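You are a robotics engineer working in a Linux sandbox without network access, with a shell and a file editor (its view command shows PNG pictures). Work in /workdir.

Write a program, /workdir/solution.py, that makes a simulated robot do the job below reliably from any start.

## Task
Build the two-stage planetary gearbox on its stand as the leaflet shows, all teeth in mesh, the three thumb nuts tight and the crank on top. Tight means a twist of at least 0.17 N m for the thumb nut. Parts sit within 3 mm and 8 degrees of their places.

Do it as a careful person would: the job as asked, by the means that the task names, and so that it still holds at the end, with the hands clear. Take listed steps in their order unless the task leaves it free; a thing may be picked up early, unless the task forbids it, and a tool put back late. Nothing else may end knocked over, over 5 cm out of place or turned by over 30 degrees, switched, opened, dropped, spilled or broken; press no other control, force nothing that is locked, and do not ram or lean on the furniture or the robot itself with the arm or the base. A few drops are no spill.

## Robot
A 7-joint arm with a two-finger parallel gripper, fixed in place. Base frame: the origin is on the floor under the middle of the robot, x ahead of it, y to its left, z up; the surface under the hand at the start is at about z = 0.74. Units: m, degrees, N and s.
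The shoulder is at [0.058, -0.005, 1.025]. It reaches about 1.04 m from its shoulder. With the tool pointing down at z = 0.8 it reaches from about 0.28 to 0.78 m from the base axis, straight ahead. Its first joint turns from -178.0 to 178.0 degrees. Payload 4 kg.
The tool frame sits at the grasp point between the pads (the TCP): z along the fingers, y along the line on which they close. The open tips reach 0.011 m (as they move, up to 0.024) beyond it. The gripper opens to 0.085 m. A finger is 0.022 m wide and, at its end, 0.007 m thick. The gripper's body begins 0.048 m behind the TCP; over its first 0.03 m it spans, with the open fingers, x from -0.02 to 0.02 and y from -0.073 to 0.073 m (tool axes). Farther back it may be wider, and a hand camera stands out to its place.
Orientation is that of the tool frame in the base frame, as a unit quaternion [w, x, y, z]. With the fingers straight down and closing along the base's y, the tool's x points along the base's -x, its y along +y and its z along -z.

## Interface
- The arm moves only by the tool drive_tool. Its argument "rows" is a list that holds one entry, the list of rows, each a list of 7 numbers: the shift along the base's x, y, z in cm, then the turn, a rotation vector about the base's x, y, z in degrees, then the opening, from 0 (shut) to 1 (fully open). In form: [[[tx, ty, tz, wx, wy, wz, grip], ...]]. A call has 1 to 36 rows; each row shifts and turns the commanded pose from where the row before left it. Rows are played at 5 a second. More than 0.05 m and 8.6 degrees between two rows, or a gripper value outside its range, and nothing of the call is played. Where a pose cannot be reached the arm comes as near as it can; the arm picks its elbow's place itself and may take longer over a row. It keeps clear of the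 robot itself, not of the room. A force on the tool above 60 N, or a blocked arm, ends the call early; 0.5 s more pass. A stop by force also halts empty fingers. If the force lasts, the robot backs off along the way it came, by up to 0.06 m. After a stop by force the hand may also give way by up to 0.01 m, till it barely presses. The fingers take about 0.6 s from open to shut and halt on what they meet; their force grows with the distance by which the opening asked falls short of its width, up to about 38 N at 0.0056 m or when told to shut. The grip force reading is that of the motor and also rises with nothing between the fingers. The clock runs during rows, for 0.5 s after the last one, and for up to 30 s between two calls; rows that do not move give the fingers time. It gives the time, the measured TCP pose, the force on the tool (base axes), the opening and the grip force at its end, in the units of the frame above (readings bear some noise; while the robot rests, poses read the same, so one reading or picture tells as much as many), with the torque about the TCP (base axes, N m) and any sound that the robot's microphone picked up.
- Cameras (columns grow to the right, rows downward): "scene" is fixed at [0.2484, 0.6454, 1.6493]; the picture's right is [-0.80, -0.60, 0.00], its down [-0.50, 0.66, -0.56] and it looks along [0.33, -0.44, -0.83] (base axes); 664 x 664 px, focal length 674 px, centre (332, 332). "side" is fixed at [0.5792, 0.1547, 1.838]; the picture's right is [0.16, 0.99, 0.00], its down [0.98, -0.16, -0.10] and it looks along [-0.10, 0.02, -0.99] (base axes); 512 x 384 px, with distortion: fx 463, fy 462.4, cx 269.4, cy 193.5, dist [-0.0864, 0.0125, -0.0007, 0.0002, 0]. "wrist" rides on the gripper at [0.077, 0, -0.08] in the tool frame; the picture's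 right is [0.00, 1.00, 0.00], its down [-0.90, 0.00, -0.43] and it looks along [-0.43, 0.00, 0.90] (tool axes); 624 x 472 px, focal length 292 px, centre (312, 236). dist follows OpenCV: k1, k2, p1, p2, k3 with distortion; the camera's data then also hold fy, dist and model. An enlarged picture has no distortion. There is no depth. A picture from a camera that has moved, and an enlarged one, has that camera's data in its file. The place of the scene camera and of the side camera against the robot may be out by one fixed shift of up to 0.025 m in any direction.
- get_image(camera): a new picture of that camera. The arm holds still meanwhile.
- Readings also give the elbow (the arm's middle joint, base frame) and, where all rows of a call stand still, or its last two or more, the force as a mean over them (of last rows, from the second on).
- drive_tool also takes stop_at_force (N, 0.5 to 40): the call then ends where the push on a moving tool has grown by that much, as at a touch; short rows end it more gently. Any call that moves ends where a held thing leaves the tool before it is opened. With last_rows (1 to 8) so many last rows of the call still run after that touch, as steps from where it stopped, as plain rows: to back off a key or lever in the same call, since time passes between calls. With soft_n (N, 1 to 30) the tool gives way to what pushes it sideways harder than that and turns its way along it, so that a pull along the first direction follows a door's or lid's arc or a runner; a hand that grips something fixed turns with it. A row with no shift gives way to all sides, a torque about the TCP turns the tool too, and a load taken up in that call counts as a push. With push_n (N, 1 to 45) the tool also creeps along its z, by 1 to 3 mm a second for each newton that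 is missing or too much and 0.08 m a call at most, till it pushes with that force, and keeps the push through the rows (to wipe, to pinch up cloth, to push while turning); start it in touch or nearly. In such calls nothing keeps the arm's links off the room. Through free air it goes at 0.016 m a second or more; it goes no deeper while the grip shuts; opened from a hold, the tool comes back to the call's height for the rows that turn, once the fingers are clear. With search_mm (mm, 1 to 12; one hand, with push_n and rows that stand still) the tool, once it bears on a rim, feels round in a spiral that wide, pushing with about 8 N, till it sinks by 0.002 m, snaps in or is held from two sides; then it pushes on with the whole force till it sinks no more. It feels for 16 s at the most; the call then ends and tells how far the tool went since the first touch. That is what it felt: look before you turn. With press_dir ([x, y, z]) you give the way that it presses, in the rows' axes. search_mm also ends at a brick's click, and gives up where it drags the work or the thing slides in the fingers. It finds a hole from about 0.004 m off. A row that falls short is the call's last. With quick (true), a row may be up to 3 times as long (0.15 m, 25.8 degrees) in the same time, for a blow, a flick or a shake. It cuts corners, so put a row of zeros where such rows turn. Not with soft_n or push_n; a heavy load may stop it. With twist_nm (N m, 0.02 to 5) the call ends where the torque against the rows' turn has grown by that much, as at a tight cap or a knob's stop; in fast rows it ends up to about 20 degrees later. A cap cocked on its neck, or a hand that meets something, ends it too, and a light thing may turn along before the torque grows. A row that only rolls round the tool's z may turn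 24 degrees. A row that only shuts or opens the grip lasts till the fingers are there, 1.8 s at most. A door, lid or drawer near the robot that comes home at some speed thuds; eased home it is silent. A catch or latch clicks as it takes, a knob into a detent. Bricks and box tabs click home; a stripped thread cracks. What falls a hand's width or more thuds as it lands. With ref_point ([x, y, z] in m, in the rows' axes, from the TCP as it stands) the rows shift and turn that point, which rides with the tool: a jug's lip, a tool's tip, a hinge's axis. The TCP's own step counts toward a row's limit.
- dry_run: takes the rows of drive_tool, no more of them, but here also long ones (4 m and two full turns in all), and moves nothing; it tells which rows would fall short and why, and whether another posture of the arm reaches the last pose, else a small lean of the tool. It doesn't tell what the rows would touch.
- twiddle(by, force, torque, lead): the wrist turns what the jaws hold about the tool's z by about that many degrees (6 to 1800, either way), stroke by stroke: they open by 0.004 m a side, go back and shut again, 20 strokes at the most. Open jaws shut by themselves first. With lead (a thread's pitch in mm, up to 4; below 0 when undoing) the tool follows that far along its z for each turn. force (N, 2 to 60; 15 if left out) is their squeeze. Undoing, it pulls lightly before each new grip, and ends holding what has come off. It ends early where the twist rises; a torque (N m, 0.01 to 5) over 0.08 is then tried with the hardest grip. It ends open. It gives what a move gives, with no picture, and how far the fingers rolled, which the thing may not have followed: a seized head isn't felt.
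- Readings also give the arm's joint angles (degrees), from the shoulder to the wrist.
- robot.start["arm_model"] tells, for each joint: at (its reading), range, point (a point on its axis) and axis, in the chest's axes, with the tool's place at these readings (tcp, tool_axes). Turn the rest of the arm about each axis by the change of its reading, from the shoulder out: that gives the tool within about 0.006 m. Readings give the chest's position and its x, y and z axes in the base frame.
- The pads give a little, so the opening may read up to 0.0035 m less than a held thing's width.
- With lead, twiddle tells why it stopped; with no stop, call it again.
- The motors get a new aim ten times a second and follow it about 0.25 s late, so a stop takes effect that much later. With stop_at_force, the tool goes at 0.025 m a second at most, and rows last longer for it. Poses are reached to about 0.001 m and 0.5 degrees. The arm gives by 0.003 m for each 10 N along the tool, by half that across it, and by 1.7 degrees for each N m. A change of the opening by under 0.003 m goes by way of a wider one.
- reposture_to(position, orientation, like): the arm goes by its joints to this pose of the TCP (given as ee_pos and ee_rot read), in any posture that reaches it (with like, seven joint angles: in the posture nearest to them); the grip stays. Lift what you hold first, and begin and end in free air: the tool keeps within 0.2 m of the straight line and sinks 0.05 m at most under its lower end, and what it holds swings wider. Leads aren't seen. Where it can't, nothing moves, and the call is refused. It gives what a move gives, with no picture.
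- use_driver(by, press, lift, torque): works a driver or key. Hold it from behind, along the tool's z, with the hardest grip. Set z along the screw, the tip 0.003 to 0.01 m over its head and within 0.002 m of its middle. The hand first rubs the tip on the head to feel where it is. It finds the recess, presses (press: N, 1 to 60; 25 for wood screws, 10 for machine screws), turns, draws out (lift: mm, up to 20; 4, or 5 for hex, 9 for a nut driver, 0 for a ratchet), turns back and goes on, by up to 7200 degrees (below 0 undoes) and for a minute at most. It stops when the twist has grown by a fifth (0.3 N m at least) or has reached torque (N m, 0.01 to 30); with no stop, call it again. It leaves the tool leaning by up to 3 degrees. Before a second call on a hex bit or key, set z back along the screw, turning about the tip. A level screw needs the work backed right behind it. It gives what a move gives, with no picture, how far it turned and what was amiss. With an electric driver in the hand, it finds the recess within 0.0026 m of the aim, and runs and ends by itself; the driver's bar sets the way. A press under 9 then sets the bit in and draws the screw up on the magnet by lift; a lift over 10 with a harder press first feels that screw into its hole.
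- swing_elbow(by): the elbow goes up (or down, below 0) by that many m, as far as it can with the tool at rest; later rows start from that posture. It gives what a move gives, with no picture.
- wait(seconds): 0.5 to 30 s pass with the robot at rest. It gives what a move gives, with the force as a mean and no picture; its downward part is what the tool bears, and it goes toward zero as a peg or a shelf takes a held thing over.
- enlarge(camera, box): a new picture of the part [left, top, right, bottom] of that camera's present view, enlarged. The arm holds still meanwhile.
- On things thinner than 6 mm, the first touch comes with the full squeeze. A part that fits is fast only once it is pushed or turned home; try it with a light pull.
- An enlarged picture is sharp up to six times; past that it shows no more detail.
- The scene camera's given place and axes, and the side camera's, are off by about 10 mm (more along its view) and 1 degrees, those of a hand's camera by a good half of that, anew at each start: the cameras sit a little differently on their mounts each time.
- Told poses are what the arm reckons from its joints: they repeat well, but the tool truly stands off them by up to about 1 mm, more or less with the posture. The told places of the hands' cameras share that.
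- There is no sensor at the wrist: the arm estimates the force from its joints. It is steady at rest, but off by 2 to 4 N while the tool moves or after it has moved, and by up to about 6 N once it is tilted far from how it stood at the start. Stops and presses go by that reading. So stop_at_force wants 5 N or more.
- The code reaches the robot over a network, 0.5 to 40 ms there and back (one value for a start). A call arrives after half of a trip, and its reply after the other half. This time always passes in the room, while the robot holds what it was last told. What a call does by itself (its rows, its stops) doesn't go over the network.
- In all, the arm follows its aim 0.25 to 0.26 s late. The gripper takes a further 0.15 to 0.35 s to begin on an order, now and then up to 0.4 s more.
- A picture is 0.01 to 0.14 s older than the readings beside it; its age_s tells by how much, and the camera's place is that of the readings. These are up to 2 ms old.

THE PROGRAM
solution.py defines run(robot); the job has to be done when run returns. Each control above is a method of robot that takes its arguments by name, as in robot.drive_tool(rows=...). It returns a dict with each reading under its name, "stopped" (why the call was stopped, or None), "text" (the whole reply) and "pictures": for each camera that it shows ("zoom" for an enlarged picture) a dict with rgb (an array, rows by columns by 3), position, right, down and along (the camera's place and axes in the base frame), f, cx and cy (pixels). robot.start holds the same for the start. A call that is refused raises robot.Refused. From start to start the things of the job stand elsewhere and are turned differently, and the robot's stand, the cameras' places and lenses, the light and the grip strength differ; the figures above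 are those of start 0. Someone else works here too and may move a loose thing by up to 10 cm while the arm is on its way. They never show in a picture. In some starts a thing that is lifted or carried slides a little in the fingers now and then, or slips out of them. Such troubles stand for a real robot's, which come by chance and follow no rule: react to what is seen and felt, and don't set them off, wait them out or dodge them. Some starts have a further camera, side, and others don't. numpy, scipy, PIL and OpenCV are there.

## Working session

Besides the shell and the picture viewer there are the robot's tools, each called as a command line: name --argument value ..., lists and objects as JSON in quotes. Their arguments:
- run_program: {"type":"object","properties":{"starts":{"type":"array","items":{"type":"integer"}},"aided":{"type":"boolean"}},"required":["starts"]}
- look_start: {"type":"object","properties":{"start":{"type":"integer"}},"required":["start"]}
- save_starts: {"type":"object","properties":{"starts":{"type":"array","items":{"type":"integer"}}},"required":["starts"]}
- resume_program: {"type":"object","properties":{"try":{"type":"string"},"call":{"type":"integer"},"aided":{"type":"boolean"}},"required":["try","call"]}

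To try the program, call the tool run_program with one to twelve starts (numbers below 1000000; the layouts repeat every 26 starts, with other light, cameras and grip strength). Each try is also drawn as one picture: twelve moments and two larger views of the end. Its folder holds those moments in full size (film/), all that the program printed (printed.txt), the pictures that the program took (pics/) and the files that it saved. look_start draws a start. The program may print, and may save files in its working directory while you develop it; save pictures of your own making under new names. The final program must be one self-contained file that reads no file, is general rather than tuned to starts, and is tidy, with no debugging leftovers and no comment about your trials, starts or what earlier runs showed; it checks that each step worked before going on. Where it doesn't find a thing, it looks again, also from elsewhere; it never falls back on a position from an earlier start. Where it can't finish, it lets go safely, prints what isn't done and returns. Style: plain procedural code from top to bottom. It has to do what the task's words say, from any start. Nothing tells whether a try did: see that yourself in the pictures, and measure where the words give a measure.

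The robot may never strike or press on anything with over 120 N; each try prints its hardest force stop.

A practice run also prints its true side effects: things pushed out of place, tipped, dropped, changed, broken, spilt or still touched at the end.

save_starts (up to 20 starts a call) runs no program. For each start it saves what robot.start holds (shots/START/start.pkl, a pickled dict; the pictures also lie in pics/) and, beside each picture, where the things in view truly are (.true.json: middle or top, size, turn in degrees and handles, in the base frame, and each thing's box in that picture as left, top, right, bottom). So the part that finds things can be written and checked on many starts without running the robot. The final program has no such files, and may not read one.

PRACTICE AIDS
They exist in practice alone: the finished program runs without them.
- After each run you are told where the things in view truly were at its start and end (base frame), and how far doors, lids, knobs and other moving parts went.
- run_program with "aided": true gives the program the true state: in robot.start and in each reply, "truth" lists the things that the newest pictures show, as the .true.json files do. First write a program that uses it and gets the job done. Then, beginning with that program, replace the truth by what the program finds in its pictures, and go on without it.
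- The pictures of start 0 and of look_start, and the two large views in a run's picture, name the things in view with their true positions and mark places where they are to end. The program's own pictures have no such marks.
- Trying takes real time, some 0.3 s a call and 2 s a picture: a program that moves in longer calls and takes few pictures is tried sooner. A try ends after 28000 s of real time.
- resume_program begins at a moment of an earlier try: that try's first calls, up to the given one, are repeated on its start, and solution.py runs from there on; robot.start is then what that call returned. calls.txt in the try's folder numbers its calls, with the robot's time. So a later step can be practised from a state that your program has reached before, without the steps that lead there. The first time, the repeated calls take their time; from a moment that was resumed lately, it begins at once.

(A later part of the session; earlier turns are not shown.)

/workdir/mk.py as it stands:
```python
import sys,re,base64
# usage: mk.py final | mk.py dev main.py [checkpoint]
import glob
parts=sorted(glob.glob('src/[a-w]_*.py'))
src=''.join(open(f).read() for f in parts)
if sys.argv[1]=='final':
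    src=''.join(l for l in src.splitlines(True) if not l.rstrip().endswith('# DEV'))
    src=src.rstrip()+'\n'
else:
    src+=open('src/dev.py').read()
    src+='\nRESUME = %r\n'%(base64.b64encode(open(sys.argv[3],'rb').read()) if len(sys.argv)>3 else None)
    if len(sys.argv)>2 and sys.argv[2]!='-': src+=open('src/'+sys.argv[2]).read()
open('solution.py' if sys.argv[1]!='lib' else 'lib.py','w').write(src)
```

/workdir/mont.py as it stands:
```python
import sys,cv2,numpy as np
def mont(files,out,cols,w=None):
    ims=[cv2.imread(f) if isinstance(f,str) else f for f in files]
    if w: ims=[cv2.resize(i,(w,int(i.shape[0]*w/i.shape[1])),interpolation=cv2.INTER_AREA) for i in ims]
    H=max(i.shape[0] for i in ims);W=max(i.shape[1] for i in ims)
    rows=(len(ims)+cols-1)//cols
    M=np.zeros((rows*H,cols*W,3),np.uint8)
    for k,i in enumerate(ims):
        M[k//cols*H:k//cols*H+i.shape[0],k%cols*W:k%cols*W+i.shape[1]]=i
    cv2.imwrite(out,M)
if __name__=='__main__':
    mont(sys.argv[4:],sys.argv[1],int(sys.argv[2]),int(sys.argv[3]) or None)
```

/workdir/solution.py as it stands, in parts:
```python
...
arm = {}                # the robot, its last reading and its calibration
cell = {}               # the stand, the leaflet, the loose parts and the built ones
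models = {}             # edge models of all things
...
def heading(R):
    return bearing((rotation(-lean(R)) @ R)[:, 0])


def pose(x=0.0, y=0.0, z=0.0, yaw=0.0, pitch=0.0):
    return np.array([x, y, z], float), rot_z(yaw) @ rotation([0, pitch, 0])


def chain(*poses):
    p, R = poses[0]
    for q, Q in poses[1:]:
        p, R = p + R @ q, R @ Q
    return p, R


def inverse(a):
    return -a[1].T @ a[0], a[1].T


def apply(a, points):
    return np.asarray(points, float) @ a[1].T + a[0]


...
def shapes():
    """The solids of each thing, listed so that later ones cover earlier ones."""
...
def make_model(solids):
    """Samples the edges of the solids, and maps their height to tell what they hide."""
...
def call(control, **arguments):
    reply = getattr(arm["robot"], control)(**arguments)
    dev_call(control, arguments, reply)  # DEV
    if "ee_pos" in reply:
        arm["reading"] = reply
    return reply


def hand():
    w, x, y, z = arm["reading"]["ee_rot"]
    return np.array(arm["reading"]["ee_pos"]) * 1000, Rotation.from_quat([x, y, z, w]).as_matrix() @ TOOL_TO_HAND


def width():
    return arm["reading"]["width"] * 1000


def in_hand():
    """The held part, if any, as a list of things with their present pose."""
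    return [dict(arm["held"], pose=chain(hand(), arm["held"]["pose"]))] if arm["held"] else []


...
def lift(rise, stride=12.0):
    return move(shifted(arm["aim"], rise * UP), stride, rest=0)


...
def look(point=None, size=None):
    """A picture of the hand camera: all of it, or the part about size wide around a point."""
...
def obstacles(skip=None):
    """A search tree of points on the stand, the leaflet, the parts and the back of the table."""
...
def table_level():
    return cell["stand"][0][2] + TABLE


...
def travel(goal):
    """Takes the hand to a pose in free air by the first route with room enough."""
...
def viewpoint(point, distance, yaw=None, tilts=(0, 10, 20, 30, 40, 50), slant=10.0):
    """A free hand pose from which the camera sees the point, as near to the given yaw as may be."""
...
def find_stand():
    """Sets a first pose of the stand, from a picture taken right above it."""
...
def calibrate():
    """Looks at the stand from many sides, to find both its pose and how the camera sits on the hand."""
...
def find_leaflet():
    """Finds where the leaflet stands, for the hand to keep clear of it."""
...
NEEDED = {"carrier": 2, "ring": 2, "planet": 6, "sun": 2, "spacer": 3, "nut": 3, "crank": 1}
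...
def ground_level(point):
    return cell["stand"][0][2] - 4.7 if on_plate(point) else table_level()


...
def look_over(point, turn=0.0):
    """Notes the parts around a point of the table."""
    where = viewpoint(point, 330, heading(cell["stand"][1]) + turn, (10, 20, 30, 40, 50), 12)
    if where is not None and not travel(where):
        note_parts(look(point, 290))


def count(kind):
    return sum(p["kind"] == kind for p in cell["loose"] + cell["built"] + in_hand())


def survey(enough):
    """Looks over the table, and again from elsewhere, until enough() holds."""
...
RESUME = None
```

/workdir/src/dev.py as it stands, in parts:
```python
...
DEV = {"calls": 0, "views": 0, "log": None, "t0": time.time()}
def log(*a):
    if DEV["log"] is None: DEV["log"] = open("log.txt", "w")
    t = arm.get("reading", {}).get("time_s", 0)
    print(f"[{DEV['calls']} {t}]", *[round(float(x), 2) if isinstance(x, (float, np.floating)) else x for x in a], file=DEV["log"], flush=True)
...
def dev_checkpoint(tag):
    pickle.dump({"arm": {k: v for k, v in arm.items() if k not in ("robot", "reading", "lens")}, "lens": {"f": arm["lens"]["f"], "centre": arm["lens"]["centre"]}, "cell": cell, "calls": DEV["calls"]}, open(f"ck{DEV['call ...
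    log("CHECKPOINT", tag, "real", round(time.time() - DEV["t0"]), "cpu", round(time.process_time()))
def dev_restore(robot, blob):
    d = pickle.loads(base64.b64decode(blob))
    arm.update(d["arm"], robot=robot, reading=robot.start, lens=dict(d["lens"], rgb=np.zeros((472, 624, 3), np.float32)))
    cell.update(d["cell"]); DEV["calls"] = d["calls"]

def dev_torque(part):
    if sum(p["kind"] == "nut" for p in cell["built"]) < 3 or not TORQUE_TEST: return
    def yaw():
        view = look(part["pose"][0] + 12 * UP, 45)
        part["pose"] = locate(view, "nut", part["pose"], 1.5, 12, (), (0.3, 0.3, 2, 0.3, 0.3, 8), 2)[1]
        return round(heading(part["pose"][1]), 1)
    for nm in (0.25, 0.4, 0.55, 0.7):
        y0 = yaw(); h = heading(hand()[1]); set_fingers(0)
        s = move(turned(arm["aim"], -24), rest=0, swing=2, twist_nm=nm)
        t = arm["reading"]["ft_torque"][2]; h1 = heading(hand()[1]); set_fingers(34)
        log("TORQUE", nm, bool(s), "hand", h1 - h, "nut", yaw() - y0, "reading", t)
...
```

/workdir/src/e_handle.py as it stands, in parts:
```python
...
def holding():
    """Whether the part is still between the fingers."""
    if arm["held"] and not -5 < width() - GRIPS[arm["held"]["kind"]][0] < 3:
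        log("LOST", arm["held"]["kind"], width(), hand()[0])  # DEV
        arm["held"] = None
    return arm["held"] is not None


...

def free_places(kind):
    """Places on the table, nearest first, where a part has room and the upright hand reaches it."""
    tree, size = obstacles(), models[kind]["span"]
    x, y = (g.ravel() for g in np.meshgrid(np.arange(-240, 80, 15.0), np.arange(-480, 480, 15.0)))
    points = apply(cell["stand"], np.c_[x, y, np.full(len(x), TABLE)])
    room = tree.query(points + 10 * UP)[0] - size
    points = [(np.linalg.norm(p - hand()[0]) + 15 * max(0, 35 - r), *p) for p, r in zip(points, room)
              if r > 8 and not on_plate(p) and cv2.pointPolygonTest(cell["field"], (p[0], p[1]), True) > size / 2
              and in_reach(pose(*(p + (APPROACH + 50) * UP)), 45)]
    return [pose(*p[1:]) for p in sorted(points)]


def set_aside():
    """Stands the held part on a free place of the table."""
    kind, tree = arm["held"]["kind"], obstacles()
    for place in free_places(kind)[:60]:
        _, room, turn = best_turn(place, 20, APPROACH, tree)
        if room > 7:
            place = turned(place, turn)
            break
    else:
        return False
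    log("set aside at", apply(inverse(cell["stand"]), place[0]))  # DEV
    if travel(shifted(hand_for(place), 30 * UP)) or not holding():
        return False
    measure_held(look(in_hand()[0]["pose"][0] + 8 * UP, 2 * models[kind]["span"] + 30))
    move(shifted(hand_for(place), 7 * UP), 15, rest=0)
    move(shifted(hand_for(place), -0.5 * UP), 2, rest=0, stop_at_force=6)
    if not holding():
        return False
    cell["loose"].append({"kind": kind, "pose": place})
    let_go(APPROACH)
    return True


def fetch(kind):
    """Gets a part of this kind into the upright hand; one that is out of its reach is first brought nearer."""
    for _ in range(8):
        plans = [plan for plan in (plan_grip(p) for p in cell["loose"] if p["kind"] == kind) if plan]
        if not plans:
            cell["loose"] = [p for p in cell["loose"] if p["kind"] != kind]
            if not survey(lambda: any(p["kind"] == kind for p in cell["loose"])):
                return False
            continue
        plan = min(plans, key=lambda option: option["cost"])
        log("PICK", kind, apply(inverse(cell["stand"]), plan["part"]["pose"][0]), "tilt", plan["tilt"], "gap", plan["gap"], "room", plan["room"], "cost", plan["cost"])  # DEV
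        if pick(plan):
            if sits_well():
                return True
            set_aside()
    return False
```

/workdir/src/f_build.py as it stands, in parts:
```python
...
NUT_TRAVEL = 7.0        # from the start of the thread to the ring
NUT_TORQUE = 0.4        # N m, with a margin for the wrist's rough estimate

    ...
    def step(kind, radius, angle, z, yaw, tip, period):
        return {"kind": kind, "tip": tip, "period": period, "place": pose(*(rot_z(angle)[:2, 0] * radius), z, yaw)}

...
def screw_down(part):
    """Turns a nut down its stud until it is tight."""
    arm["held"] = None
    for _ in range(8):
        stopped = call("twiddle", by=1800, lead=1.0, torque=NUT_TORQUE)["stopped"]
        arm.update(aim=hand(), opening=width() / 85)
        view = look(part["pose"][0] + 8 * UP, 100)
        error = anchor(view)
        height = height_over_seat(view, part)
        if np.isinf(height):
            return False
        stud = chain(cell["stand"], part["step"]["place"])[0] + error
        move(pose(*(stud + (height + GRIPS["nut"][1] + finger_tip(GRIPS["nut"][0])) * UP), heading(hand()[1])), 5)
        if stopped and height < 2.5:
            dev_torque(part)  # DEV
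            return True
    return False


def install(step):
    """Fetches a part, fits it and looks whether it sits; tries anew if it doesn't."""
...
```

```bash
cd /workdir; export OMP_NUM_THREADS=1 OPENBLAS_NUM_THREADS=1; cat > src/w_run.py <<'E'


# ---------------------------------------------------------------- the job

def prepare():
    """Finds the stand, the leaflet and the parts."""
    if not (find_stand() and (calibrate() or calibrate())):
        return False
    find_leaflet()
    survey(lambda: all(count(kind) >= needed for kind, needed in NEEDED.items()))
    log("survey", {k: count(k) for k in NEEDED})  # DEV
    corners = apply(cell["stand"], [(x, y, 0) for x in (-90, 90) for y in (-105, 105)])
    places = [*corners, *(part["pose"][0] for part in cell["loose"])]
    cell["field"] = cv2.convexHull(np.float32(places)[:, :2].copy())
    dev_checkpoint("survey")  # DEV
    return True


def withdraw():
    """Puts down what the hand still holds, and takes the hand clear of the work."""
    if holding():
        set_aside()
    travel(chain(cell["stand"], pose(-120, 0, 220, -90)))


def run(robot):
    models.update({kind: make_model(solids) for kind, solids in shapes().items()})
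    cell.update(loose=[], built=[])
    start_arm(robot)
    steps = leaflet_steps()
    try:
        if prepare():
            while steps and install(steps[0]):
                dev_checkpoint(steps[0]["kind"])  # DEV
                steps.pop(0)
            withdraw()
    except robot.Refused as refusal:
        print("The robot refused a call:", refusal)
    print("Not done: " + ", ".join(step["kind"] for step in steps) if steps else "The gearbox is built.")
E
python3 - <<'E'
p='src/f_build.py'; s=open(p).read()
s=s.replace('''NUT_TORQUE = 0.4        # N m, with a margin for the wrist's rough estimate''','''# N m for each round of turning: well over what is asked, as the wrist's estimate is rough,
# and less in the last rounds, as a weak grip slips before it gets there.
NUT_TORQUES = (0.38, 0.38, 0.38, 0.38, 0.32, 0.28, 0.25, 0.25)''')
s=s.replace('''    for _ in range(8):
        stopped = call("twiddle", by=1800, lead=1.0, torque=NUT_TORQUE)["stopped"]''','''    for torque in NUT_TORQUES:
        stopped = call("twiddle", by=1800, lead=1.0, torque=torque)["stopped"]''')
s=s.replace('''            dev_torque(part)  # DEV
''','')
open(p,'w').write(s)
p='src/e_handle.py'; s=open(p).read()
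s=s.replace('''        log("LOST", arm["held"]["kind"], width(), hand()[0])  # DEV
        arm["held"] = None
''','''        log("LOST", arm["held"]["kind"], width(), hand()[0])  # DEV
        dev_lost()  # DEV
        arm["held"] = None
''')
s=s.replace('''    kind, tree = arm["held"]["kind"], obstacles()
    for place in free_places(kind)[:60]:
''','''    kind = arm["held"]["kind"]
    for place in free_places(kind)[:1]:
        look_over(place[0])
    if not holding():
        return False
    tree = obstacles()
    for place in free_places(kind, place[0])[:60]:
''')
s=s.replace('''def free_places(kind):''','''def free_places(kind, near=None):''')
s=s.replace('''    points = [(np.linalg.norm(p - hand()[0]) + 15''','''    near = hand()[0] if near is None else near
    points = [(np.linalg.norm(p - near) + 15''')
open(p,'w').write(s)
p='src/dev.py'; s=open(p).read()
s=s[:s.index('def dev_torque')]
s+='''class DevStop(Exception): pass
def dev_lost():
    part = in_hand()[0]
    if part["pose"][0][2] < ground_level(part["pose"][0]) + 6: return
    arm["held"] = None
    log("DROPPED", part["kind"], apply(inverse(cell["stand"]), part["pose"][0]))
    dev_checkpoint("dropped")
    arm["opening"] = 1.0
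    lift(50)
    point = np.r_[part["pose"][0][:2], table_level() + 20]
    for turn, d, size in ((0, 330, 330), (90, 260, 220), (-90, 260, 220), (180, 260, 220)):
        where = viewpoint(point, d, heading(cell["stand"][1]) + turn, (10, 20, 0, 30), 12)
        if where is not None and not travel(where): look(point, size)
    raise DevStop()
_run = run
def run(robot):
    try: _run(robot)
    except DevStop: print("stopped after a drop")
def dev_resume():
    global start_arm, prepare, leaflet_steps
    steps = leaflet_steps
    start_arm = lambda robot: dev_restore(robot, RESUME)
    prepare = lambda: True
    leaflet_steps = lambda: steps()[len(cell["built"]):]
'''
open(p,'w').write(s)
p='mk.py'; s=open(p).read()
s=s.replace('''    if len(sys.argv)>2 and sys.argv[2]!='-':''','''    src+='if RESUME: dev_resume()\\n'
    if len(sys.argv)>2 and sys.argv[2]!='-':''')
open(p,'w').write(s)
E
python3 mk.py dev - && python3 -c "import solution" && python3 -m pyflakes solution.py 2>&1 | head
```

```text
python3.13: No module named pyflakes
```

run_program --starts '[6,7,8,9,10,11,12,27,28,30,33,34]'

```text
start 6: the program ran to its end; ended at 1141 s after 399 calls; force stops 0; side effects: none; picture: runs/012_start6/film.png
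truly, at the start (base frame, m): planet gear middle [0.926, -0.04, 0.75], turned -123.0 degrees; planet gear middle [0.836, 0.052, 0.75], turned 38.0 degrees; planet gear middle [0.602, 0.113, 0.75], turned -129.0 degrees; planet carrier middle [0.547, 0.015, 0.752], turned 150.0 degrees; sun gear middle [0.742, 0.096, 0.755], turned 131.0 degrees; ring gear middle [0.711, -0.041, 0.745], turned -124.0 degrees; planet gear middle [0.224, -0.469, 0.75], turned -106.0 degrees; planet gear middle [0.173, -0.389, 0.75], turned 163.0 degrees; planet gear middle [0.333, -0.586, 0.75], turned -172.0 degrees; planet carrier middle [0.246, -0.286, 0.752], turned -114.0 degrees; sun gear middle [0.415, -0.119, 0.755], turned -129.0 degrees; ring gear middle [0.398, -0.354, 0.745], turned 168.0 degrees; spacer middle [0.676, 0.203, 0.75], turned 29.0 degrees; spacer middle [0.63, 0.039, 0.75], turned -96.0 degrees; spacer middle [0.63, -0.15, 0.75], turned 52.0 degrees; crank middle [0.714, 0.154, 0.757], turned 62.0 degrees
truly, at the end (base frame, m): planet gear middle [0.513, -0.237, 0.811], turned 122.0 degrees; planet gear middle [0.499, -0.187, 0.811], turned -29.0 degrees; planet gear middle [0.512, -0.238, 0.781], turned 121.0 degrees; planet carrier middle [0.527, -0.206, 0.805], turned 105.0 degrees; sun gear middle [0.52, -0.209, 0.816], turned 46.0 degrees; ring gear middle [0.527, -0.216, 0.776], turned -135.0 degrees; planet gear middle [0.549, -0.201, 0.781], turned -60.0 degrees; planet gear middle [0.499, -0.188, 0.781], turned -179.0 degrees; planet gear middle [0.549, -0.201, 0.811], turned -60.0 degrees; planet carrier middle [0.518, -0.216, 0.775], turned -16.0 degrees; sun gear middle [0.52, -0.208, 0.786], turned -135.0 degrees; ring gear middle [0.528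, -0.216, 0.806], turned -135.0 degrees; spacer middle [0.538, -0.143, 0.791], turned -84.0 degrees; spacer middle [0.568, -0.257, 0.791], turned -140.0 degrees; spacer middle [0.455, -0.226, 0.791], turned 74.0 degrees; crank middle [0.518, -0.21, 0.839], turned -134.0 degrees
The gearbox is built.

start 7: the program ran to its end; ended at 997 s after 507 calls; force stops 0; side effects: none; picture: runs/012_start7/film.png
truly, at the start (base frame, m): planet gear middle [0.55, 0.579, 0.75], turned -81.0 degrees; planet gear middle [0.691, 0.587, 0.75], turned 78.0 degrees; planet gear middle [0.792, 0.576, 0.75], turned 134.0 degrees; planet carrier middle [0.511, 0.409, 0.752], turned 2.0 degrees; sun gear middle [0.424, 0.606, 0.755], turned -100.0 degrees; ring gear middle [0.64, 0.451, 0.745], turned 10.0 degrees; planet gear middle [0.461, 0.011, 0.75], turned -108.0 degrees; planet gear middle [0.65, -0.04, 0.75], turned -5.0 degrees; planet gear middle [0.749, 0.022, 0.75], turned 152.0 degrees; planet carrier middle [0.662, -0.125, 0.752], turned 18.0 degrees; sun gear middle [0.498, -0.076, 0.755], turned -69.0 degrees; ring gear middle [0.604, 0.084, 0.745], turned -101.0 degrees; spacer middle [0.433, 0.429, 0.75], turned -153.0 degrees; spacer middle [0.424, 0.486, 0.75], turned 55.0 degrees; spacer middle [0.454, 0.154, 0.75], turned 12.0 degrees; crank middle [0.493, 0.501, 0.757], turned 116.0 degrees
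truly, at the end (base frame, m): planet gear middle [0.63, 0.295, 0.811], turned -47.0 degrees; planet gear middle [0.585, 0.27, 0.811], turned 43.0 degrees; planet gear middle [0.629, 0.244, 0.811], turned -136.0 degrees; planet carrier middle [0.618, 0.263, 0.805], turned 29.0 degrees; sun gear middle [0.615, 0.27, 0.816], turned -150.0 degrees; ring gear middle [0.625, 0.27, 0.806], turned -90.0 degrees; planet gear middle [0.585, 0.27, 0.781], turned -105.0 degrees; planet gear middle [0.63, 0.296, 0.781], turned 46.0 degrees; planet gear middle [0.63, 0.245, 0.781], turned 167.0 degrees; planet carrier middle [0.618, 0.264, 0.775], turned 30.0 degrees; sun gear middle [0.615, 0.27, 0.786], turned -31.0 degrees; ring gear middle [0.625, 0.27, 0.776], turned -90.0 degrees; spacer middle [0.58, 0.211, 0.791], turned 176.0 degrees; spacer middle [0.581, 0.329, 0.791], turned 140.0 degrees; spacer middle [0.683, 0.27, 0.791], turned 10.0 degrees; crank middle [0.493, 0.501, 0.757], turned 116.0 degrees
The robot refused a call: row 1 steps farther than a row can; nothing moved
Not done: nut, nut, nut, crank

start 8: the program ran to its end; ended at 1395 s after 494 calls; force stops 0; side effects: none; picture: runs/012_start8/film.png
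truly, at the start (base frame, m): planet gear middle [0.361, 0.551, 0.75], turned -11.0 degrees; planet gear middle [0.6, 0.511, 0.75], turned -18.0 degrees; planet gear middle [0.662, 0.462, 0.75], turned -40.0 degrees; planet carrier middle [0.408, 0.327, 0.752], turned -82.0 degrees; sun gear middle [0.563, 0.58, 0.755], turned 178.0 degrees; ring gear middle [0.53, 0.38, 0.745], turned -89.0 degrees; planet gear middle [0.65, -0.163, 0.75], turned 145.0 degrees; planet gear middle [0.394, -0.248, 0.75], turned 32.0 degrees; planet gear middle [0.537, -0.143, 0.75], turned 76.0 degrees; planet carrier middle [0.382, -0.064, 0.752], turned -86.0 degrees; sun gear middle [0.52, -0.216, 0.755], turned 27.0 degrees; ring gear middle [0.526, -0.015, 0.745], turned -88.0 degrees; spacer middle [0.34, 0.209, 0.75], turned -18.0 degrees; spacer middle [0.317, 0.144, 0.75], turned 0.0 degrees; spacer middle [0.419, 0.417, 0.75], turned -61.0 degrees; crank middle [0.475, 0.538, 0.757], turned 84.0 degrees
truly, at the end (base frame, m): planet gear middle [0.485, 0.17, 0.781], turned -75.0 degrees; planet gear middle [0.53, 0.144, 0.811], turned -135.0 degrees; planet gear middle [0.486, 0.17, 0.811], turned -106.0 degrees; planet carrier middle [0.508, 0.17, 0.805], turned -91.0 degrees; sun gear middle [0.515, 0.17, 0.816], turned 149.0 degrees; ring gear middle [0.526, 0.17, 0.806], turned -90.0 degrees; planet gear middle [0.53, 0.144, 0.781], turned 137.0 degrees; planet gear middle [0.531, 0.195, 0.811], turned 136.0 degrees; planet gear middle [0.53, 0.196, 0.781], turned -136.0 degrees; planet carrier middle [0.508, 0.17, 0.775], turned -89.0 degrees; sun gear middle [0.515, 0.17, 0.786], turned 89.0 degrees; ring gear middle [0.526, 0.17, 0.776], turned -90.0 degrees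; spacer middle [0.481, 0.228, 0.791], turned -129.0 degrees; spacer middle [0.583, 0.171, 0.791], turned -11.0 degrees; spacer middle [0.481, 0.111, 0.791], turned -48.0 degrees; crank middle [0.515, 0.167, 0.839], turned -91.0 degrees
The gearbox is built.

start 9: the program ran to its end; ended at 128 s after 66 calls; force stops 0; side effects: none; picture: runs/012_start9/film.png
truly, at the start (base frame, m): planet gear middle [0.754, 0.436, 0.75], turned -79.0 degrees; planet gear middle [0.455, 0.321, 0.75], turned 153.0 degrees; planet gear middle [0.69, 0.384, 0.75], turned 122.0 degrees; planet carrier middle [0.518, 0.205, 0.752], turned 88.0 degrees; sun gear middle [0.447, 0.249, 0.755], turned 59.0 degrees; ring gear middle [0.638, 0.235, 0.745], turned -93.0 degrees; planet gear middle [0.591, -0.347, 0.75], turned -86.0 degrees; planet gear middle [0.468, -0.328, 0.75], turned 17.0 degrees; planet gear middle [0.68, -0.378, 0.75], turned 10.0 degrees; planet carrier middle [0.502, -0.152, 0.752], turned -13.0 degrees; sun gear middle [0.512, -0.241, 0.755], turned -12.0 degrees; ring gear middle [0.638, -0.194, 0.745], turned -87.0 degrees; spacer middle [0.463, -0.017, 0.75], turned 162.0 degrees; spacer middle [0.601, -0.095, 0.75], turned 70.0 degrees; spacer middle [0.511, -0.083, 0.75], turned 171.0 degrees; crank middle [0.511, 0.414, 0.757], turned 9.0 degrees
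truly, at the end (base frame, m): planet gear middle [0.754, 0.436, 0.75], turned -79.0 degrees; planet gear middle [0.455, 0.321, 0.75], turned 153.0 degrees; planet gear middle [0.69, 0.384, 0.75], turned 122.0 degrees; planet carrier middle [0.619, 0.014, 0.775], turned 28.0 degrees; sun gear middle [0.447, 0.249, 0.755], turned 59.0 degrees; ring gear middle [0.638, 0.235, 0.745], turned -93.0 degrees; planet gear middle [0.591, -0.347, 0.75], turned -86.0 degrees; planet gear middle [0.468, -0.328, 0.75], turned 17.0 degrees; planet gear middle [0.68, -0.378, 0.75], turned 10.0 degrees; planet carrier middle [0.502, -0.152, 0.752], turned -13.0 degrees; sun gear middle [0.512, -0.241, 0.755], turned -12.0 degrees; ring gear middle [0.638, -0.194, 0.745], turned -87.0 degrees; spacer middle [0.463, -0.017, 0.75], turned 162.0 degrees; spacer middle [0.601, -0.095, 0.75], turned 70.0 degrees; spacer middle [0.511, -0.083, 0.75], turned 171.0 degrees; crank middle [0.511, 0.414, 0.757], turned 9.0 degrees
stopped after a drop

start 10: the program ran to its end; ended at 1427 s after 463 calls; force stops 0; side effects: none; picture: runs/012_start10/film.png
truly, at the start (base frame, m): planet gear middle [0.466, 0.533, 0.75], turned -14.0 degrees; planet gear middle [0.49, 0.447, 0.75], turned -97.0 degrees; planet gear middle [0.361, 0.494, 0.75], turned 78.0 degrees; planet carrier middle [0.277, 0.182, 0.752], turned -112.0 degrees; sun gear middle [0.27, 0.319, 0.755], turned 163.0 degrees; ring gear middle [0.447, 0.319, 0.745], turned -45.0 degrees; planet gear middle [0.873, 0.049, 0.75], turned 172.0 degrees; planet gear middle [0.572, -0.092, 0.75], turned 39.0 degrees; planet gear middle [0.617, -0.056, 0.75], turned -121.0 degrees; planet carrier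 middle [0.821, -0.149, 0.752], turned -108.0 degrees; sun gear middle [0.84, -0.047, 0.755], turned -153.0 degrees; ring gear middle [0.744, 0.024, 0.745], turned -45.0 degrees; spacer middle [0.568, -0.013, 0.75], turned 81.0 degrees; spacer middle [0.363, 0.412, 0.75], turned 18.0 degrees; spacer middle [0.62, 0.062, 0.75], turned -144.0 degrees; crank middle [0.261, 0.451, 0.757], turned 70.0 degrees
truly, at the end (base frame, m): planet gear middle [0.542, 0.145, 0.811], turned -30.0 degrees; planet gear middle [0.554, 0.195, 0.811], turned -91.0 degrees; planet gear middle [0.592, 0.158, 0.781], turned -1.0 degrees; planet carrier middle [0.561, 0.173, 0.775], turned -165.0 degrees; sun gear middle [0.562, 0.166, 0.786], turned 135.0 degrees; ring gear middle [0.57, 0.173, 0.806], turned -45.0 degrees; planet gear middle [0.591, 0.159, 0.811], turned 149.0 degrees; planet gear middle [0.541, 0.145, 0.781], turned 90.0 degrees; planet gear middle [0.555, 0.195, 0.781], turned 29.0 degrees; planet carrier middle [0.557, 0.161, 0.805], turned -44.0 degrees; sun gear middle [0.562, 0.166, 0.816], turned -165.0 degrees; ring gear middle [0.57, 0.173, 0.776], turned -45.0 degrees; spacer middle [0.61, 0.214, 0.791], turned 131.0 degrees; spacer middle [0.497, 0.184, 0.791], turned -45.0 degrees; spacer middle [0.579, 0.101, 0.791], turned -140.0 degrees; crank middle [0.565, 0.164, 0.839], turned -45.0 degrees
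The gearbox is built.

start 11: the program ran to its end; ended at 1084 s after 424 calls; force stops 0; side effects: none; picture: runs/012_start11/film.png
truly, at the start (base frame, m): planet gear middle [0.55, 0.634, 0.75], turned 155.0 degrees; planet gear middle [0.411, 0.674, 0.75], turned -173.0 degrees; planet gear middle [0.398, 0.399, 0.75], turned 17.0 degrees; planet carrier middle [0.394, 0.59, 0.752], turned 67.0 degrees; sun gear middle [0.471, 0.674, 0.755], turned -120.0 degrees; ring gear middle [0.529, 0.519, 0.745], turned -97.0 degrees; planet gear middle [0.352, 0.115, 0.75], turned -5.0 degrees; planet gear middle [0.602, -0.067, 0.75], turned -119.0 degrees; planet gear middle [0.74, 0.018, 0.75], turned 29.0 degrees; planet carrier middle [0.482, -0.047, 0.752], turned 159.0 degrees; sun gear middle [0.473, -0.132, 0.755], turned -64.0 degrees; ring gear middle [0.509, 0.102, 0.745], turned -19.0 degrees; spacer middle [0.398, 0.032, 0.75], turned -57.0 degrees; spacer middle [0.316, 0.377, 0.75], turned 18.0 degrees; spacer middle [0.545, 0.417, 0.75], turned 116.0 degrees; crank middle [0.386, 0.489, 0.757], turned 175.0 degrees
truly, at the end (base frame, m): planet gear middle [0.486, 0.27, 0.811], turned 76.0 degrees; planet gear middle [0.53, 0.296, 0.811], turned 166.0 degrees; planet gear middle [0.485, 0.27, 0.781], turned -44.0 degrees; planet carrier middle [0.519, 0.264, 0.805], turned 31.0 degrees; sun gear middle [0.515, 0.27, 0.816], turned 149.0 degrees; ring gear middle [0.526, 0.27, 0.806], turned -90.0 degrees; planet gear middle [0.53, 0.296, 0.781], turned 45.0 degrees; planet gear middle [0.53, 0.244, 0.781], turned -163.0 degrees; planet gear middle [0.53, 0.244, 0.811], turned 108.0 degrees; planet carrier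 middle [0.507, 0.27, 0.775], turned -90.0 degrees; sun gear middle [0.515, 0.27, 0.786], turned -31.0 degrees; ring gear middle [0.51, 0.279, 0.776], turned 30.0 degrees; spacer middle [0.583, 0.27, 0.791], turned -57.0 degrees; spacer middle [0.481, 0.33, 0.791], turned 96.0 degrees; spacer middle [0.481, 0.212, 0.791], turned 102.0 degrees; crank middle [0.386, 0.489, 0.757], turned 175.0 degrees
Not done: nut, nut, crank

start 12: the program ran to its end; ended at 1453 s after 413 calls; force stops 0; side effects: none; picture: runs/012_start12/film.png
truly, at the start (base frame, m): planet gear middle [0.293, 0.76, 0.75], turned -140.0 degrees; planet gear middle [0.122, 0.566, 0.75], turned -126.0 degrees; planet gear middle [0.332, 0.679, 0.75], turned 170.0 degrees; planet carrier middle [0.166, 0.443, 0.752], turned 48.0 degrees; sun gear middle [0.268, 0.287, 0.755], turned -45.0 degrees; ring gear middle [0.285, 0.504, 0.745], turned -135.0 degrees; planet gear middle [0.459, 0.177, 0.75], turned 22.0 degrees; planet gear middle [0.577, 0.061, 0.75], turned 33.0 degrees; planet gear middle [0.703, 0.223, 0.75], turned -129.0 degrees; planet carrier middle [0.389, 0.223, 0.752], turned 28.0 degrees; sun gear middle [0.704, 0.092, 0.755], turned 176.0 degrees; ring gear middle [0.576, 0.259, 0.745], turned -35.0 degrees; spacer middle [0.327, 0.286, 0.75], turned -16.0 degrees; spacer middle [0.312, 0.247, 0.75], turned 24.0 degrees; spacer middle [0.045, 0.513, 0.75], turned -81.0 degrees; crank middle [0.162, 0.651, 0.757], turned 58.0 degrees
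truly, at the end (base frame, m): planet gear middle [0.4, 0.357, 0.811], turned -149.0 degrees; planet gear middle [0.451, 0.371, 0.781], turned 150.0 degrees; planet gear middle [0.449, 0.371, 0.811], turned 117.0 degrees; planet carrier middle [0.428, 0.377, 0.775], turned 76.0 degrees; sun gear middle [0.421, 0.379, 0.816], turned -45.0 degrees; ring gear middle [0.424, 0.368, 0.806], turned -165.0 degrees; planet gear middle [0.4, 0.357, 0.781], turned 29.0 degrees; planet gear middle [0.413, 0.407, 0.781], turned 150.0 degrees; planet gear middle [0.413, 0.407, 0.811], turned -29.0 degrees; planet carrier middle [0.428, 0.377, 0.805], turned 75.0 degrees; sun gear middle [0.421, 0.378, 0.786], turned -105.0 degrees; ring gear middle [0.429, 0.386, 0.776], turned -45.0 degrees; spacer middle [0.439, 0.313, 0.791], turned -84.0 degrees; spacer middle [0.469, 0.426, 0.791], turned 23.0 degrees; spacer middle [0.355, 0.396, 0.791], turned 173.0 degrees; crank middle [0.423, 0.376, 0.839], turned -45.0 degrees
The gearbox is built.

start 27: the program ran to its end; ended at 992 s after 502 calls; force stops 0; side effects: none; picture: runs/012_start27/film.png
truly, at the start (base frame, m): planet gear middle [0.32, 0.751, 0.75], turned -22.0 degrees; planet gear middle [0.003, 0.558, 0.75], turned -158.0 degrees; planet gear middle [0.242, 0.729, 0.75], turned 78.0 degrees; planet carrier middle [0.16, 0.404, 0.752], turned -24.0 degrees; sun gear middle [0.095, 0.485, 0.755], turned 60.0 degrees; ring gear middle [0.28, 0.519, 0.745], turned -123.0 degrees; planet gear middle [0.744, 0.237, 0.75], turned 15.0 degrees; planet gear middle [0.653, 0.036, 0.75], turned 62.0 degrees; planet gear middle [0.657, 0.125, 0.75], turned -48.0 degrees; planet carrier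 middle [0.417, 0.135, 0.752], turned -118.0 degrees; sun gear middle [0.595, 0.013, 0.755], turned -152.0 degrees; ring gear middle [0.555, 0.255, 0.745], turned -145.0 degrees; spacer middle [0.25, 0.35, 0.75], turned -4.0 degrees; spacer middle [0.514, 0.144, 0.75], turned -41.0 degrees; spacer middle [0.458, 0.05, 0.75], turned 53.0 degrees; crank middle [0.12, 0.589, 0.757], turned -172.0 degrees
truly, at the end (base frame, m): planet gear middle [0.45, 0.371, 0.811], turned -90.0 degrees; planet gear middle [0.451, 0.371, 0.781], turned 117.0 degrees; planet gear middle [0.414, 0.407, 0.811], turned -91.0 degrees; planet carrier middle [0.416, 0.373, 0.775], turned -44.0 degrees; sun gear middle [0.421, 0.378, 0.816], turned 16.0 degrees; ring gear middle [0.424, 0.368, 0.776], turned -165.0 degrees; planet gear middle [0.4, 0.358, 0.811], turned 59.0 degrees; planet gear middle [0.413, 0.407, 0.781], turned 149.0 degrees; planet gear middle [0.4, 0.357, 0.781], turned -1.0 degrees; planet carrier middle [0.416, 0.373, 0.805], turned -45.0 degrees; sun gear middle [0.421, 0.379, 0.786], turned -105.0 degrees; ring gear middle [0.424, 0.369, 0.806], turned -165.0 degrees; spacer middle [0.469, 0.426, 0.791], turned -22.0 degrees; spacer middle [0.439, 0.313, 0.791], turned 54.0 degrees; spacer middle [0.355, 0.395, 0.791], turned 95.0 degrees; crank middle [0.12, 0.589, 0.757], turned -172.0 degrees
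stopped after a drop

start 28: the program ran to its end; ended at 155 s after 79 calls; force stops 0; side effects: none; picture: runs/012_start28/film.png
truly, at the start (base frame, m): planet gear middle [0.629, 0.592, 0.75], turned -113.0 degrees; planet gear middle [0.481, 0.456, 0.75], turned -8.0 degrees; planet gear middle [0.724, 0.444, 0.75], turned -164.0 degrees; planet carrier middle [0.455, 0.372, 0.752], turned -143.0 degrees; sun gear middle [0.49, 0.195, 0.755], turned 15.0 degrees; ring gear middle [0.596, 0.366, 0.745], turned 86.0 degrees; planet gear middle [0.752, -0.134, 0.75], turned -125.0 degrees; planet gear middle [0.758, -0.212, 0.75], turned -80.0 degrees; planet gear middle [0.57, -0.303, 0.75], turned -71.0 degrees; planet carrier middle [0.473, -0.085, 0.752], turned 72.0 degrees; sun gear middle [0.529, -0.182, 0.755], turned 31.0 degrees; ring gear middle [0.632, -0.062, 0.745], turned -95.0 degrees; spacer middle [0.476, 0.012, 0.75], turned 1.0 degrees; spacer middle [0.42, 0.256, 0.75], turned 19.0 degrees; spacer middle [0.535, -0.071, 0.75], turned -169.0 degrees; crank middle [0.567, 0.499, 0.757], turned -29.0 degrees
truly, at the end (base frame, m): planet gear middle [0.629, 0.592, 0.75], turned -113.0 degrees; planet gear middle [0.481, 0.456, 0.75], turned -8.0 degrees; planet gear middle [0.724, 0.444, 0.75], turned -164.0 degrees; planet carrier middle [0.455, 0.372, 0.752], turned -143.0 degrees; sun gear middle [0.49, 0.195, 0.755], turned 15.0 degrees; ring gear middle [0.596, 0.366, 0.745], turned 86.0 degrees; planet gear middle [0.752, -0.134, 0.75], turned -125.0 degrees; planet gear middle [0.758, -0.212, 0.75], turned -80.0 degrees; planet gear middle [0.57, -0.303, 0.75], turned -71.0 degrees; planet carrier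 middle [0.619, 0.177, 0.775], turned 150.0 degrees; sun gear middle [0.529, -0.182, 0.755], turned 31.0 degrees; ring gear middle [0.631, -0.064, 0.745], turned -95.0 degrees; spacer middle [0.476, 0.012, 0.75], turned 1.0 degrees; spacer middle [0.42, 0.256, 0.75], turned 19.0 degrees; spacer middle [0.535, -0.071, 0.75], turned -169.0 degrees; crank middle [0.567, 0.499, 0.757], turned -29.0 degrees
stopped after a drop

start 30: the program ran to its end; ended at 309 s after 174 calls; force stops 0; side effects: none; picture: runs/012_start30/film.png
truly, at the start (base frame, m): planet gear middle [0.403, 0.201, 0.75], turned 28.0 degrees; planet gear middle [0.76, 0.289, 0.75], turned 64.0 degrees; planet gear middle [0.56, 0.412, 0.75], turned 74.0 degrees; planet carrier middle [0.383, 0.294, 0.752], turned -155.0 degrees; sun gear middle [0.703, 0.417, 0.755], turned -61.0 degrees; ring gear middle [0.574, 0.29, 0.745], turned -87.0 degrees; planet gear middle [0.571, -0.278, 0.75], turned 99.0 degrees; planet gear middle [0.467, -0.351, 0.75], turned 24.0 degrees; planet gear middle [0.689, -0.289, 0.75], turned -30.0 degrees; planet carrier middle [0.413, -0.154, 0.752], turned -165.0 degrees; sun gear middle [0.487, -0.264, 0.755], turned -176.0 degrees; ring gear middle [0.567, -0.092, 0.745], turned 69.0 degrees; spacer middle [0.467, 0.328, 0.75], turned 51.0 degrees; spacer middle [0.436, -0.08, 0.75], turned 125.0 degrees; spacer middle [0.516, 0.182, 0.75], turned 118.0 degrees; crank middle [0.412, 0.456, 0.757], turned -132.0 degrees
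truly, at the end (base frame, m): planet gear middle [0.58, 0.044, 0.781], turned -74.0 degrees; planet gear middle [0.76, 0.289, 0.75], turned 64.0 degrees; planet gear middle [0.56, 0.412, 0.75], turned 74.0 degrees; planet carrier middle [0.383, 0.294, 0.752], turned -155.0 degrees; sun gear middle [0.703, 0.417, 0.755], turned -61.0 degrees; ring gear middle [0.575, 0.07, 0.776], turned -90.0 degrees; planet gear middle [0.58, 0.096, 0.781], turned 165.0 degrees; planet gear middle [0.467, -0.351, 0.75], turned 24.0 degrees; planet gear middle [0.535, 0.07, 0.781], turned -45.0 degrees; planet carrier middle [0.557, 0.07, 0.775], turned -91.0 degrees; sun gear middle [0.565, 0.07, 0.786], turned -90.0 degrees; ring gear middle [0.567, -0.092, 0.745], turned 69.0 degrees; spacer middle [0.633, 0.07, 0.791], turned 24.0 degrees; spacer middle [0.551, 0.22, 0.75], turned 120.0 degrees; spacer middle [0.516, 0.182, 0.75], turned 118.0 degrees; crank middle [0.412, 0.456, 0.757], turned -132.0 degrees
stopped after a drop

start 33: the program ran to its end; ended at 1289 s after 458 calls; force stops 0; side effects: none; picture: runs/012_start33/film.png
truly, at the start (base frame, m): planet gear middle [0.55, 0.579, 0.75], turned -81.0 degrees; planet gear middle [0.691, 0.587, 0.75], turned 78.0 degrees; planet gear middle [0.792, 0.576, 0.75], turned 134.0 degrees; planet carrier middle [0.511, 0.409, 0.752], turned 2.0 degrees; sun gear middle [0.423, 0.607, 0.755], turned -100.0 degrees; ring gear middle [0.64, 0.452, 0.745], turned 11.0 degrees; planet gear middle [0.461, 0.011, 0.75], turned -108.0 degrees; planet gear middle [0.65, -0.04, 0.75], turned -5.0 degrees; planet gear middle [0.749, 0.023, 0.75], turned 152.0 degrees; planet carrier middle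 [0.662, -0.125, 0.752], turned 18.0 degrees; sun gear middle [0.498, -0.076, 0.755], turned -69.0 degrees; ring gear middle [0.604, 0.084, 0.745], turned -101.0 degrees; spacer middle [0.432, 0.429, 0.75], turned -153.0 degrees; spacer middle [0.423, 0.486, 0.75], turned 55.0 degrees; spacer middle [0.454, 0.154, 0.75], turned 12.0 degrees; crank middle [0.492, 0.501, 0.757], turned 116.0 degrees
truly, at the end (base frame, m): planet gear middle [0.63, 0.296, 0.811], turned -45.0 degrees; planet gear middle [0.585, 0.27, 0.811], turned 44.0 degrees; planet gear middle [0.63, 0.244, 0.811], turned 43.0 degrees; planet carrier middle [0.619, 0.263, 0.805], turned 30.0 degrees; sun gear middle [0.615, 0.27, 0.816], turned -90.0 degrees; ring gear middle [0.625, 0.27, 0.806], turned -90.0 degrees; planet gear middle [0.585, 0.27, 0.781], turned -135.0 degrees; planet gear middle [0.63, 0.296, 0.781], turned 76.0 degrees; planet gear middle [0.63, 0.245, 0.781], turned 165.0 degrees; planet carrier middle [0.618, 0.264, 0.775], turned 30.0 degrees; sun gear middle [0.615, 0.27, 0.786], turned 30.0 degrees; ring gear middle [0.625, 0.27, 0.776], turned -90.0 degrees; spacer middle [0.581, 0.211, 0.791], turned -97.0 degrees; spacer middle [0.581, 0.33, 0.791], turned -39.0 degrees; spacer middle [0.683, 0.27, 0.791], turned -20.0 degrees; crank middle [0.615, 0.267, 0.839], turned -89.0 degrees
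The gearbox is built.

start 34: the program ran to its end; ended at 154 s after 77 calls; force stops 0; side effects: none; picture: runs/012_start34/film.png
truly, at the start (base frame, m): planet gear middle [0.361, 0.551, 0.75], turned -11.0 degrees; planet gear middle [0.6, 0.511, 0.75], turned -18.0 degrees; planet gear middle [0.662, 0.462, 0.75], turned -40.0 degrees; planet carrier middle [0.408, 0.327, 0.752], turned -82.0 degrees; sun gear middle [0.563, 0.58, 0.755], turned 178.0 degrees; ring gear middle [0.53, 0.38, 0.745], turned -89.0 degrees; planet gear middle [0.65, -0.163, 0.75], turned 145.0 degrees; planet gear middle [0.394, -0.248, 0.75], turned 32.0 degrees; planet gear middle [0.537, -0.143, 0.75], turned 76.0 degrees; planet carrier middle [0.382, -0.064, 0.752], turned -86.0 degrees; sun gear middle [0.52, -0.216, 0.755], turned 27.0 degrees; ring gear middle [0.526, -0.015, 0.745], turned -88.0 degrees; spacer middle [0.34, 0.209, 0.75], turned -18.0 degrees; spacer middle [0.317, 0.144, 0.75], turned 0.0 degrees; spacer middle [0.419, 0.417, 0.75], turned -61.0 degrees; crank middle [0.475, 0.538, 0.757], turned 84.0 degrees
truly, at the end (base frame, m): planet gear middle [0.361, 0.551, 0.75], turned -11.0 degrees; planet gear middle [0.6, 0.511, 0.75], turned -18.0 degrees; planet gear middle [0.662, 0.462, 0.75], turned -40.0 degrees; planet carrier middle [0.408, 0.327, 0.752], turned -82.0 degrees; sun gear middle [0.563, 0.58, 0.755], turned 178.0 degrees; ring gear middle [0.53, 0.38, 0.745], turned -89.0 degrees; planet gear middle [0.65, -0.163, 0.75], turned 145.0 degrees; planet gear middle [0.394, -0.248, 0.75], turned 32.0 degrees; planet gear middle [0.537, -0.143, 0.75], turned 76.0 degrees; planet carrier middle [0.508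, 0.17, 0.775], turned -90.0 degrees; sun gear middle [0.52, -0.216, 0.755], turned 27.0 degrees; ring gear middle [0.526, -0.016, 0.745], turned -88.0 degrees; spacer middle [0.34, 0.209, 0.75], turned -18.0 degrees; spacer middle [0.317, 0.144, 0.75], turned 0.0 degrees; spacer middle [0.419, 0.417, 0.75], turned -61.0 degrees; crank middle [0.475, 0.538, 0.757], turned 84.0 degrees
stopped after a drop
```

```bash
cd /workdir; for s in 6 7 8 9 10 11 12 27 28 30 33 34; do echo "== $s"; grep -h 'LOST\|DROPPED\|left the tool\|GONE\|survey {' runs/012_start$s/log.txt | sed 's/stopped in//; s/the commanded pose is now the measured one//; s/; the commanded.*got//' | cut -c1-150; done
```

```text
== 6
[36 69.8] survey {'carrier': 2, 'ring': 2, 'planet': 6, 'sun': 2, 'spacer': 3, 'nut': 3, 'crank': 1}
== 7
[28 49.1] GONE planet [462.27  11.83 739.24]
[36 69.5] survey {'carrier': 2, 'ring': 2, 'planet': 6, 'sun': 2, 'spacer': 3, 'nut': 3, 'crank': 1}
[295 480.4] LOST planet 0.0 [569.6 436.9 785.3]
[299 483.5] GONE sun [422.94 606.41 739.11]
== 8
[36 69.4] survey {'carrier': 2, 'ring': 2, 'planet': 6, 'sun': 2, 'spacer': 3, 'nut': 3, 'crank': 1}
[92 165.5] LOST planet 0.0 [ 394.5 -247.6  775.3]
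== 9
[44 84.8] GONE spacer [ 502.83 -142.87  739.29]
[44 84.8] survey {'carrier': 2, 'ring': 2, 'planet': 6, 'sun': 2, 'spacer': 3, 'nut': 3, 'crank': 1}
[57 106.0]    ! drive_tool {'stop_at_force': 12}  row 7: the held thing left the tool;  [0.5896, 0.0211, 0.8382] [1.4, -1.7, 1.4] 0.0
[57 107.8] LOST carrier 0.0 [589.6  21.1 838.2]
[57 107.8] DROPPED carrier [ 0.2   0.4  50.18]
== 10
[34 65.8] survey {'carrier': 2, 'ring': 2, 'planet': 6, 'sun': 2, 'spacer': 3, 'nut': 3, 'crank': 1}
== 11
[48 91.8] GONE spacer [476.08 -53.82 739.87]
[48 91.8] survey {'carrier': 2, 'ring': 2, 'planet': 6, 'sun': 2, 'spacer': 3, 'nut': 3, 'crank': 1}
== 12
[36 72.4] survey {'carrier': 2, 'ring': 2, 'planet': 6, 'sun': 2, 'spacer': 3, 'nut': 3, 'crank': 1}
== 27
[34 73.4] survey {'carrier': 2, 'ring': 2, 'planet': 6, 'sun': 2, 'spacer': 3, 'nut': 3, 'crank': 1}
[493 975.5] LOST nut 0.0 [384.5 210.5 828.9]
[493 975.5] DROPPED nut [-144.69  -90.36   37.17]
== 28
[44 86.8] survey {'carrier': 2, 'ring': 2, 'planet': 6, 'sun': 2, 'spacer': 3, 'nut': 3, 'crank': 1}
[70 132.7]    ! drive_tool {}  row 7: the held thing left the tool;  [0.6158, -0.111, 0.8232] [-0.9, -0.5, 0.9] 0.0
[70 134.8] LOST ring 0.0 [ 615.8 -111.   823.2]
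[70 134.8] DROPPED ring [   5.06 -230.76   35.96]
== 30
[36 69.6] survey {'carrier': 2, 'ring': 2, 'planet': 6, 'sun': 2, 'spacer': 3, 'nut': 3, 'crank': 1}
[165 283.0]    ! drive_tool {} heard: thud |  row 9: the held thing left the tool;  [0.5616, 0.2203, 0.7971] [0.4, -0.9, 1.0] 0.0
[165 287.8] LOST spacer 0.0 [561.6 220.3 797.1]
[165 287.8] DROPPED spacer [ -0.67 149.35   6.69]
== 33
[44 84.6] survey {'carrier': 2, 'ring': 2, 'planet': 6, 'sun': 2, 'spacer': 3, 'nut': 3, 'crank': 1}
== 34
[44 89.8] survey {'carrier': 2, 'ring': 2, 'planet': 6, 'sun': 2, 'spacer': 3, 'nut': 3, 'crank': 1}
[68 133.4] LOST ring 4.5 [517.  -65.9 825.5]
[68 133.4] DROPPED ring [   0.89 -184.99   36.97]
```

```bash
cd /workdir; F='fit spot\|fit cal\|fit base\|stand off\|fit built'; grep -v "$F" runs/012_start30/log.txt | tail -22 | cut -c1-250; echo; grep -v "$F" runs/012_start34/log.txt | tail -14 | cut -c1-250;  grep '^\(6[3-8]\) ' runs/012_start34/trace.txt | cut -c1-200; grep '^\(6[6-9]\|70\) ' runs/012_start28/trace.txt | cut -c1-200
```

```text
[152 264.8] PICK spacer [-128.   -149.44  -22.99] tilt 0 gap 25 room 33.0 cost 0.33
[152 264.8] travel 3 room 22.3 wanted 18
[155 269.2]   fit close spacer 0.79 [433.32 -79.07 737.67] yaw 7.9 lean [-0.  0.]
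[155 269.2]    moved [-1.41 -0.1  -1.86] level -1.95
[157 272.8]    at grip [ 0.01  0.58 -0.54] [ 0.24  0.1  -0.01]
[158 274.4]    gripped 14.7 [-1.1, -0.3, 1.2]
[159 276.3] PLACE spacer room 6.42 roll -75.45 heading -60.01
[159 276.3] travel 1 room 20.9 wanted 18
[161 279.1]    free 0.91 [ 1.36 -1.15  1.76] [-0.14 -0.1   1.34]
[161 279.1]   fit held spacer 0.91 [  1.42  -1.15 -27.87] yaw 16.36 lean [-0.36 -0.24]
[161 279.1]    in hand [ 1.36 -1.15  1.76] [-0.14 -0.1   1.34]
[162 280.1] travel 1 room 32.0 wanted 18
[164 283.0] set aside at [  0.  150.  -22.9]
[164 283.0] travel 1 room 35.7 wanted 18
[165 283.0]    ! drive_tool {} heard: thud | stopped in row 9: the held thing left the tool; the commanded pose is now the measured one [0.5616, 0.2203, 0.7971] [0.4, -0.9, 1.0] 0.0
[165 287.8] LOST spacer 0.0 [561.6 220.3 797.1]
[165 287.8] DROPPED spacer [ -0.67 149.35   6.69]
[165 287.8] CHECKPOINT dropped real 469 cpu 46
[166 289.6] travel 1 room 52.3 wanted 18
[168 291.3] travel 1 room 55.0 wanted 18
[170 295.0] travel 1 room 55.0 wanted 18
[172 301.0] travel 1 room 55.0 wanted 18

[60 120.5] CHECKPOINT carrier real 250 cpu 39
[60 120.5] PICK ring [   0.67 -185.3   -22.73] tilt 0 gap 24.6 room 31.05 cost 1.4
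[60 120.5] travel 3 room 30.0 wanted 18
[64 125.7]   fit close ring 0.94 [515.5  -16.7  739.33] yaw 1.83 lean [-0.01 -0.01]
[64 125.7]    moved [-0.08 -0.08 -0.1 ] level 0.07
[66 130.0]    at grip [-0.39 -0.11  0.7 ] [-0.23 -0.12  0.12]
[67 131.5]    gripped 14.7 [-1.3, 1.5, 0.6]
[68 133.4] LOST ring 4.5 [517.  -65.9 825.5]
[68 133.4] DROPPED ring [   0.89 -184.99   36.97]
[68 133.4] CHECKPOINT dropped real 269 cpu 40
[69 135.2] travel 1 room 55.0 wanted 18
[71 137.0] travel 1 room 55.0 wanted 18
[73 140.6] travel 1 room 55.0 wanted 18
[75 146.6] travel 1 room 55.0 wanted 18
63 drive_tool 125.7 [0.5174, -0.0669, 0.825] [0.0, 1.0, 0.015, -0.002] [-1.2, 3.5, 2.1] [-0.8, -0.19, 0.07] 0.0249 [3.3, 36.8, 17.7, 101.1, -15.0, 44.6, 23.5]
65 drive_tool 127.8 [0.5167, -0.0665, 0.7811] [0.0, 1.0, 0.015, -0.002] [1.3, 1.5, -0.8] [-0.39, 0.2, 0.04] 0.0249 [1.9, 41.3, 15.6, 103.0, -16.7, 38.2, 24.9]
66 drive_tool 130.0 [0.5167, -0.0665, 0.7657] [0.002, 1.0, 0.017, 0.001] [-1.3, 2.7, 1.5] [-0.47, -0.11, 0.04] 0.0249 [1.5, 42.9, 14.8, 103.7, -17.2, 35.5, 25.6]
67 drive_tool 131.5 [0.5173, -0.0666, 0.7652] [0.002, 1.0, 0.017, 0.0] [-1.3, 1.5, 0.6] [-0.36, -0.18, 0.01] 0.0147 [1.5, 43.0, 14.8, 103.6, -17.2, 35.5, 25.6]
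68 drive_tool 133.4 [0.517, -0.0659, 0.8255] [0.002, 1.0, 0.017, 0.001] [-0.7, 4.0, -1.5] [-0.69, 0.04, -0.14] 0.0045 [3.1, 36.5, 17.1, 101.6, -14.3, 44.0, 23.1]
67 drive_tool 129.3 [0.6164, -0.1112, 0.7814] [0.001, 0.999, -0.038, -0.002] [0.1, -0.2, 1.3] [-0.18, 0.05, 0.15] 0.0248 [-8.8, 50.7, 4.7, 78.9, -4.6, 50.7, 10.4]
68 drive_tool 131.0 [0.6166, -0.1107, 0.7649] [0.001, 0.999, -0.038, -0.002] [1.2, 1.9, 1.9] [-0.4, 0.17, 0.13] 0.0248 [-8.8, 52.2, 4.6, 79.3, -4.7, 48.9, 10.5]
69 drive_tool 132.7 [0.6162, -0.1111, 0.7657] [-0.003, 0.999, -0.037, 0.001] [1.5, 0.6, 2.9] [0.0, 0.47, 0.16] 0.015 [-9.3, 52.0, 4.2, 79.6, -4.9, 48.5, 11.0]
70 drive_tool 134.8 [0.6158, -0.111, 0.8232] [-0.003, 0.999, -0.038, 0.0] [-0.9, -0.5, 0.9] [-0.08, -0.04, -0.01] 0.0 [-9.2, 47.0, 4.5, 77.7, -4.4, 55.5, 10.5]
```

```bash
cd /workdir; for s in 9 27 28 30 34; do ls runs/012_start$s/pics/*.png | tail -3 | head -1; done > tmp/l.txt; ls runs/012_start30/pics/*.png | tail -4 | head -1 >> tmp/l.txt; python3 mont.py tmp/m.png 3 480 $(cat tmp/l.txt)
```

```text
(no output)
```

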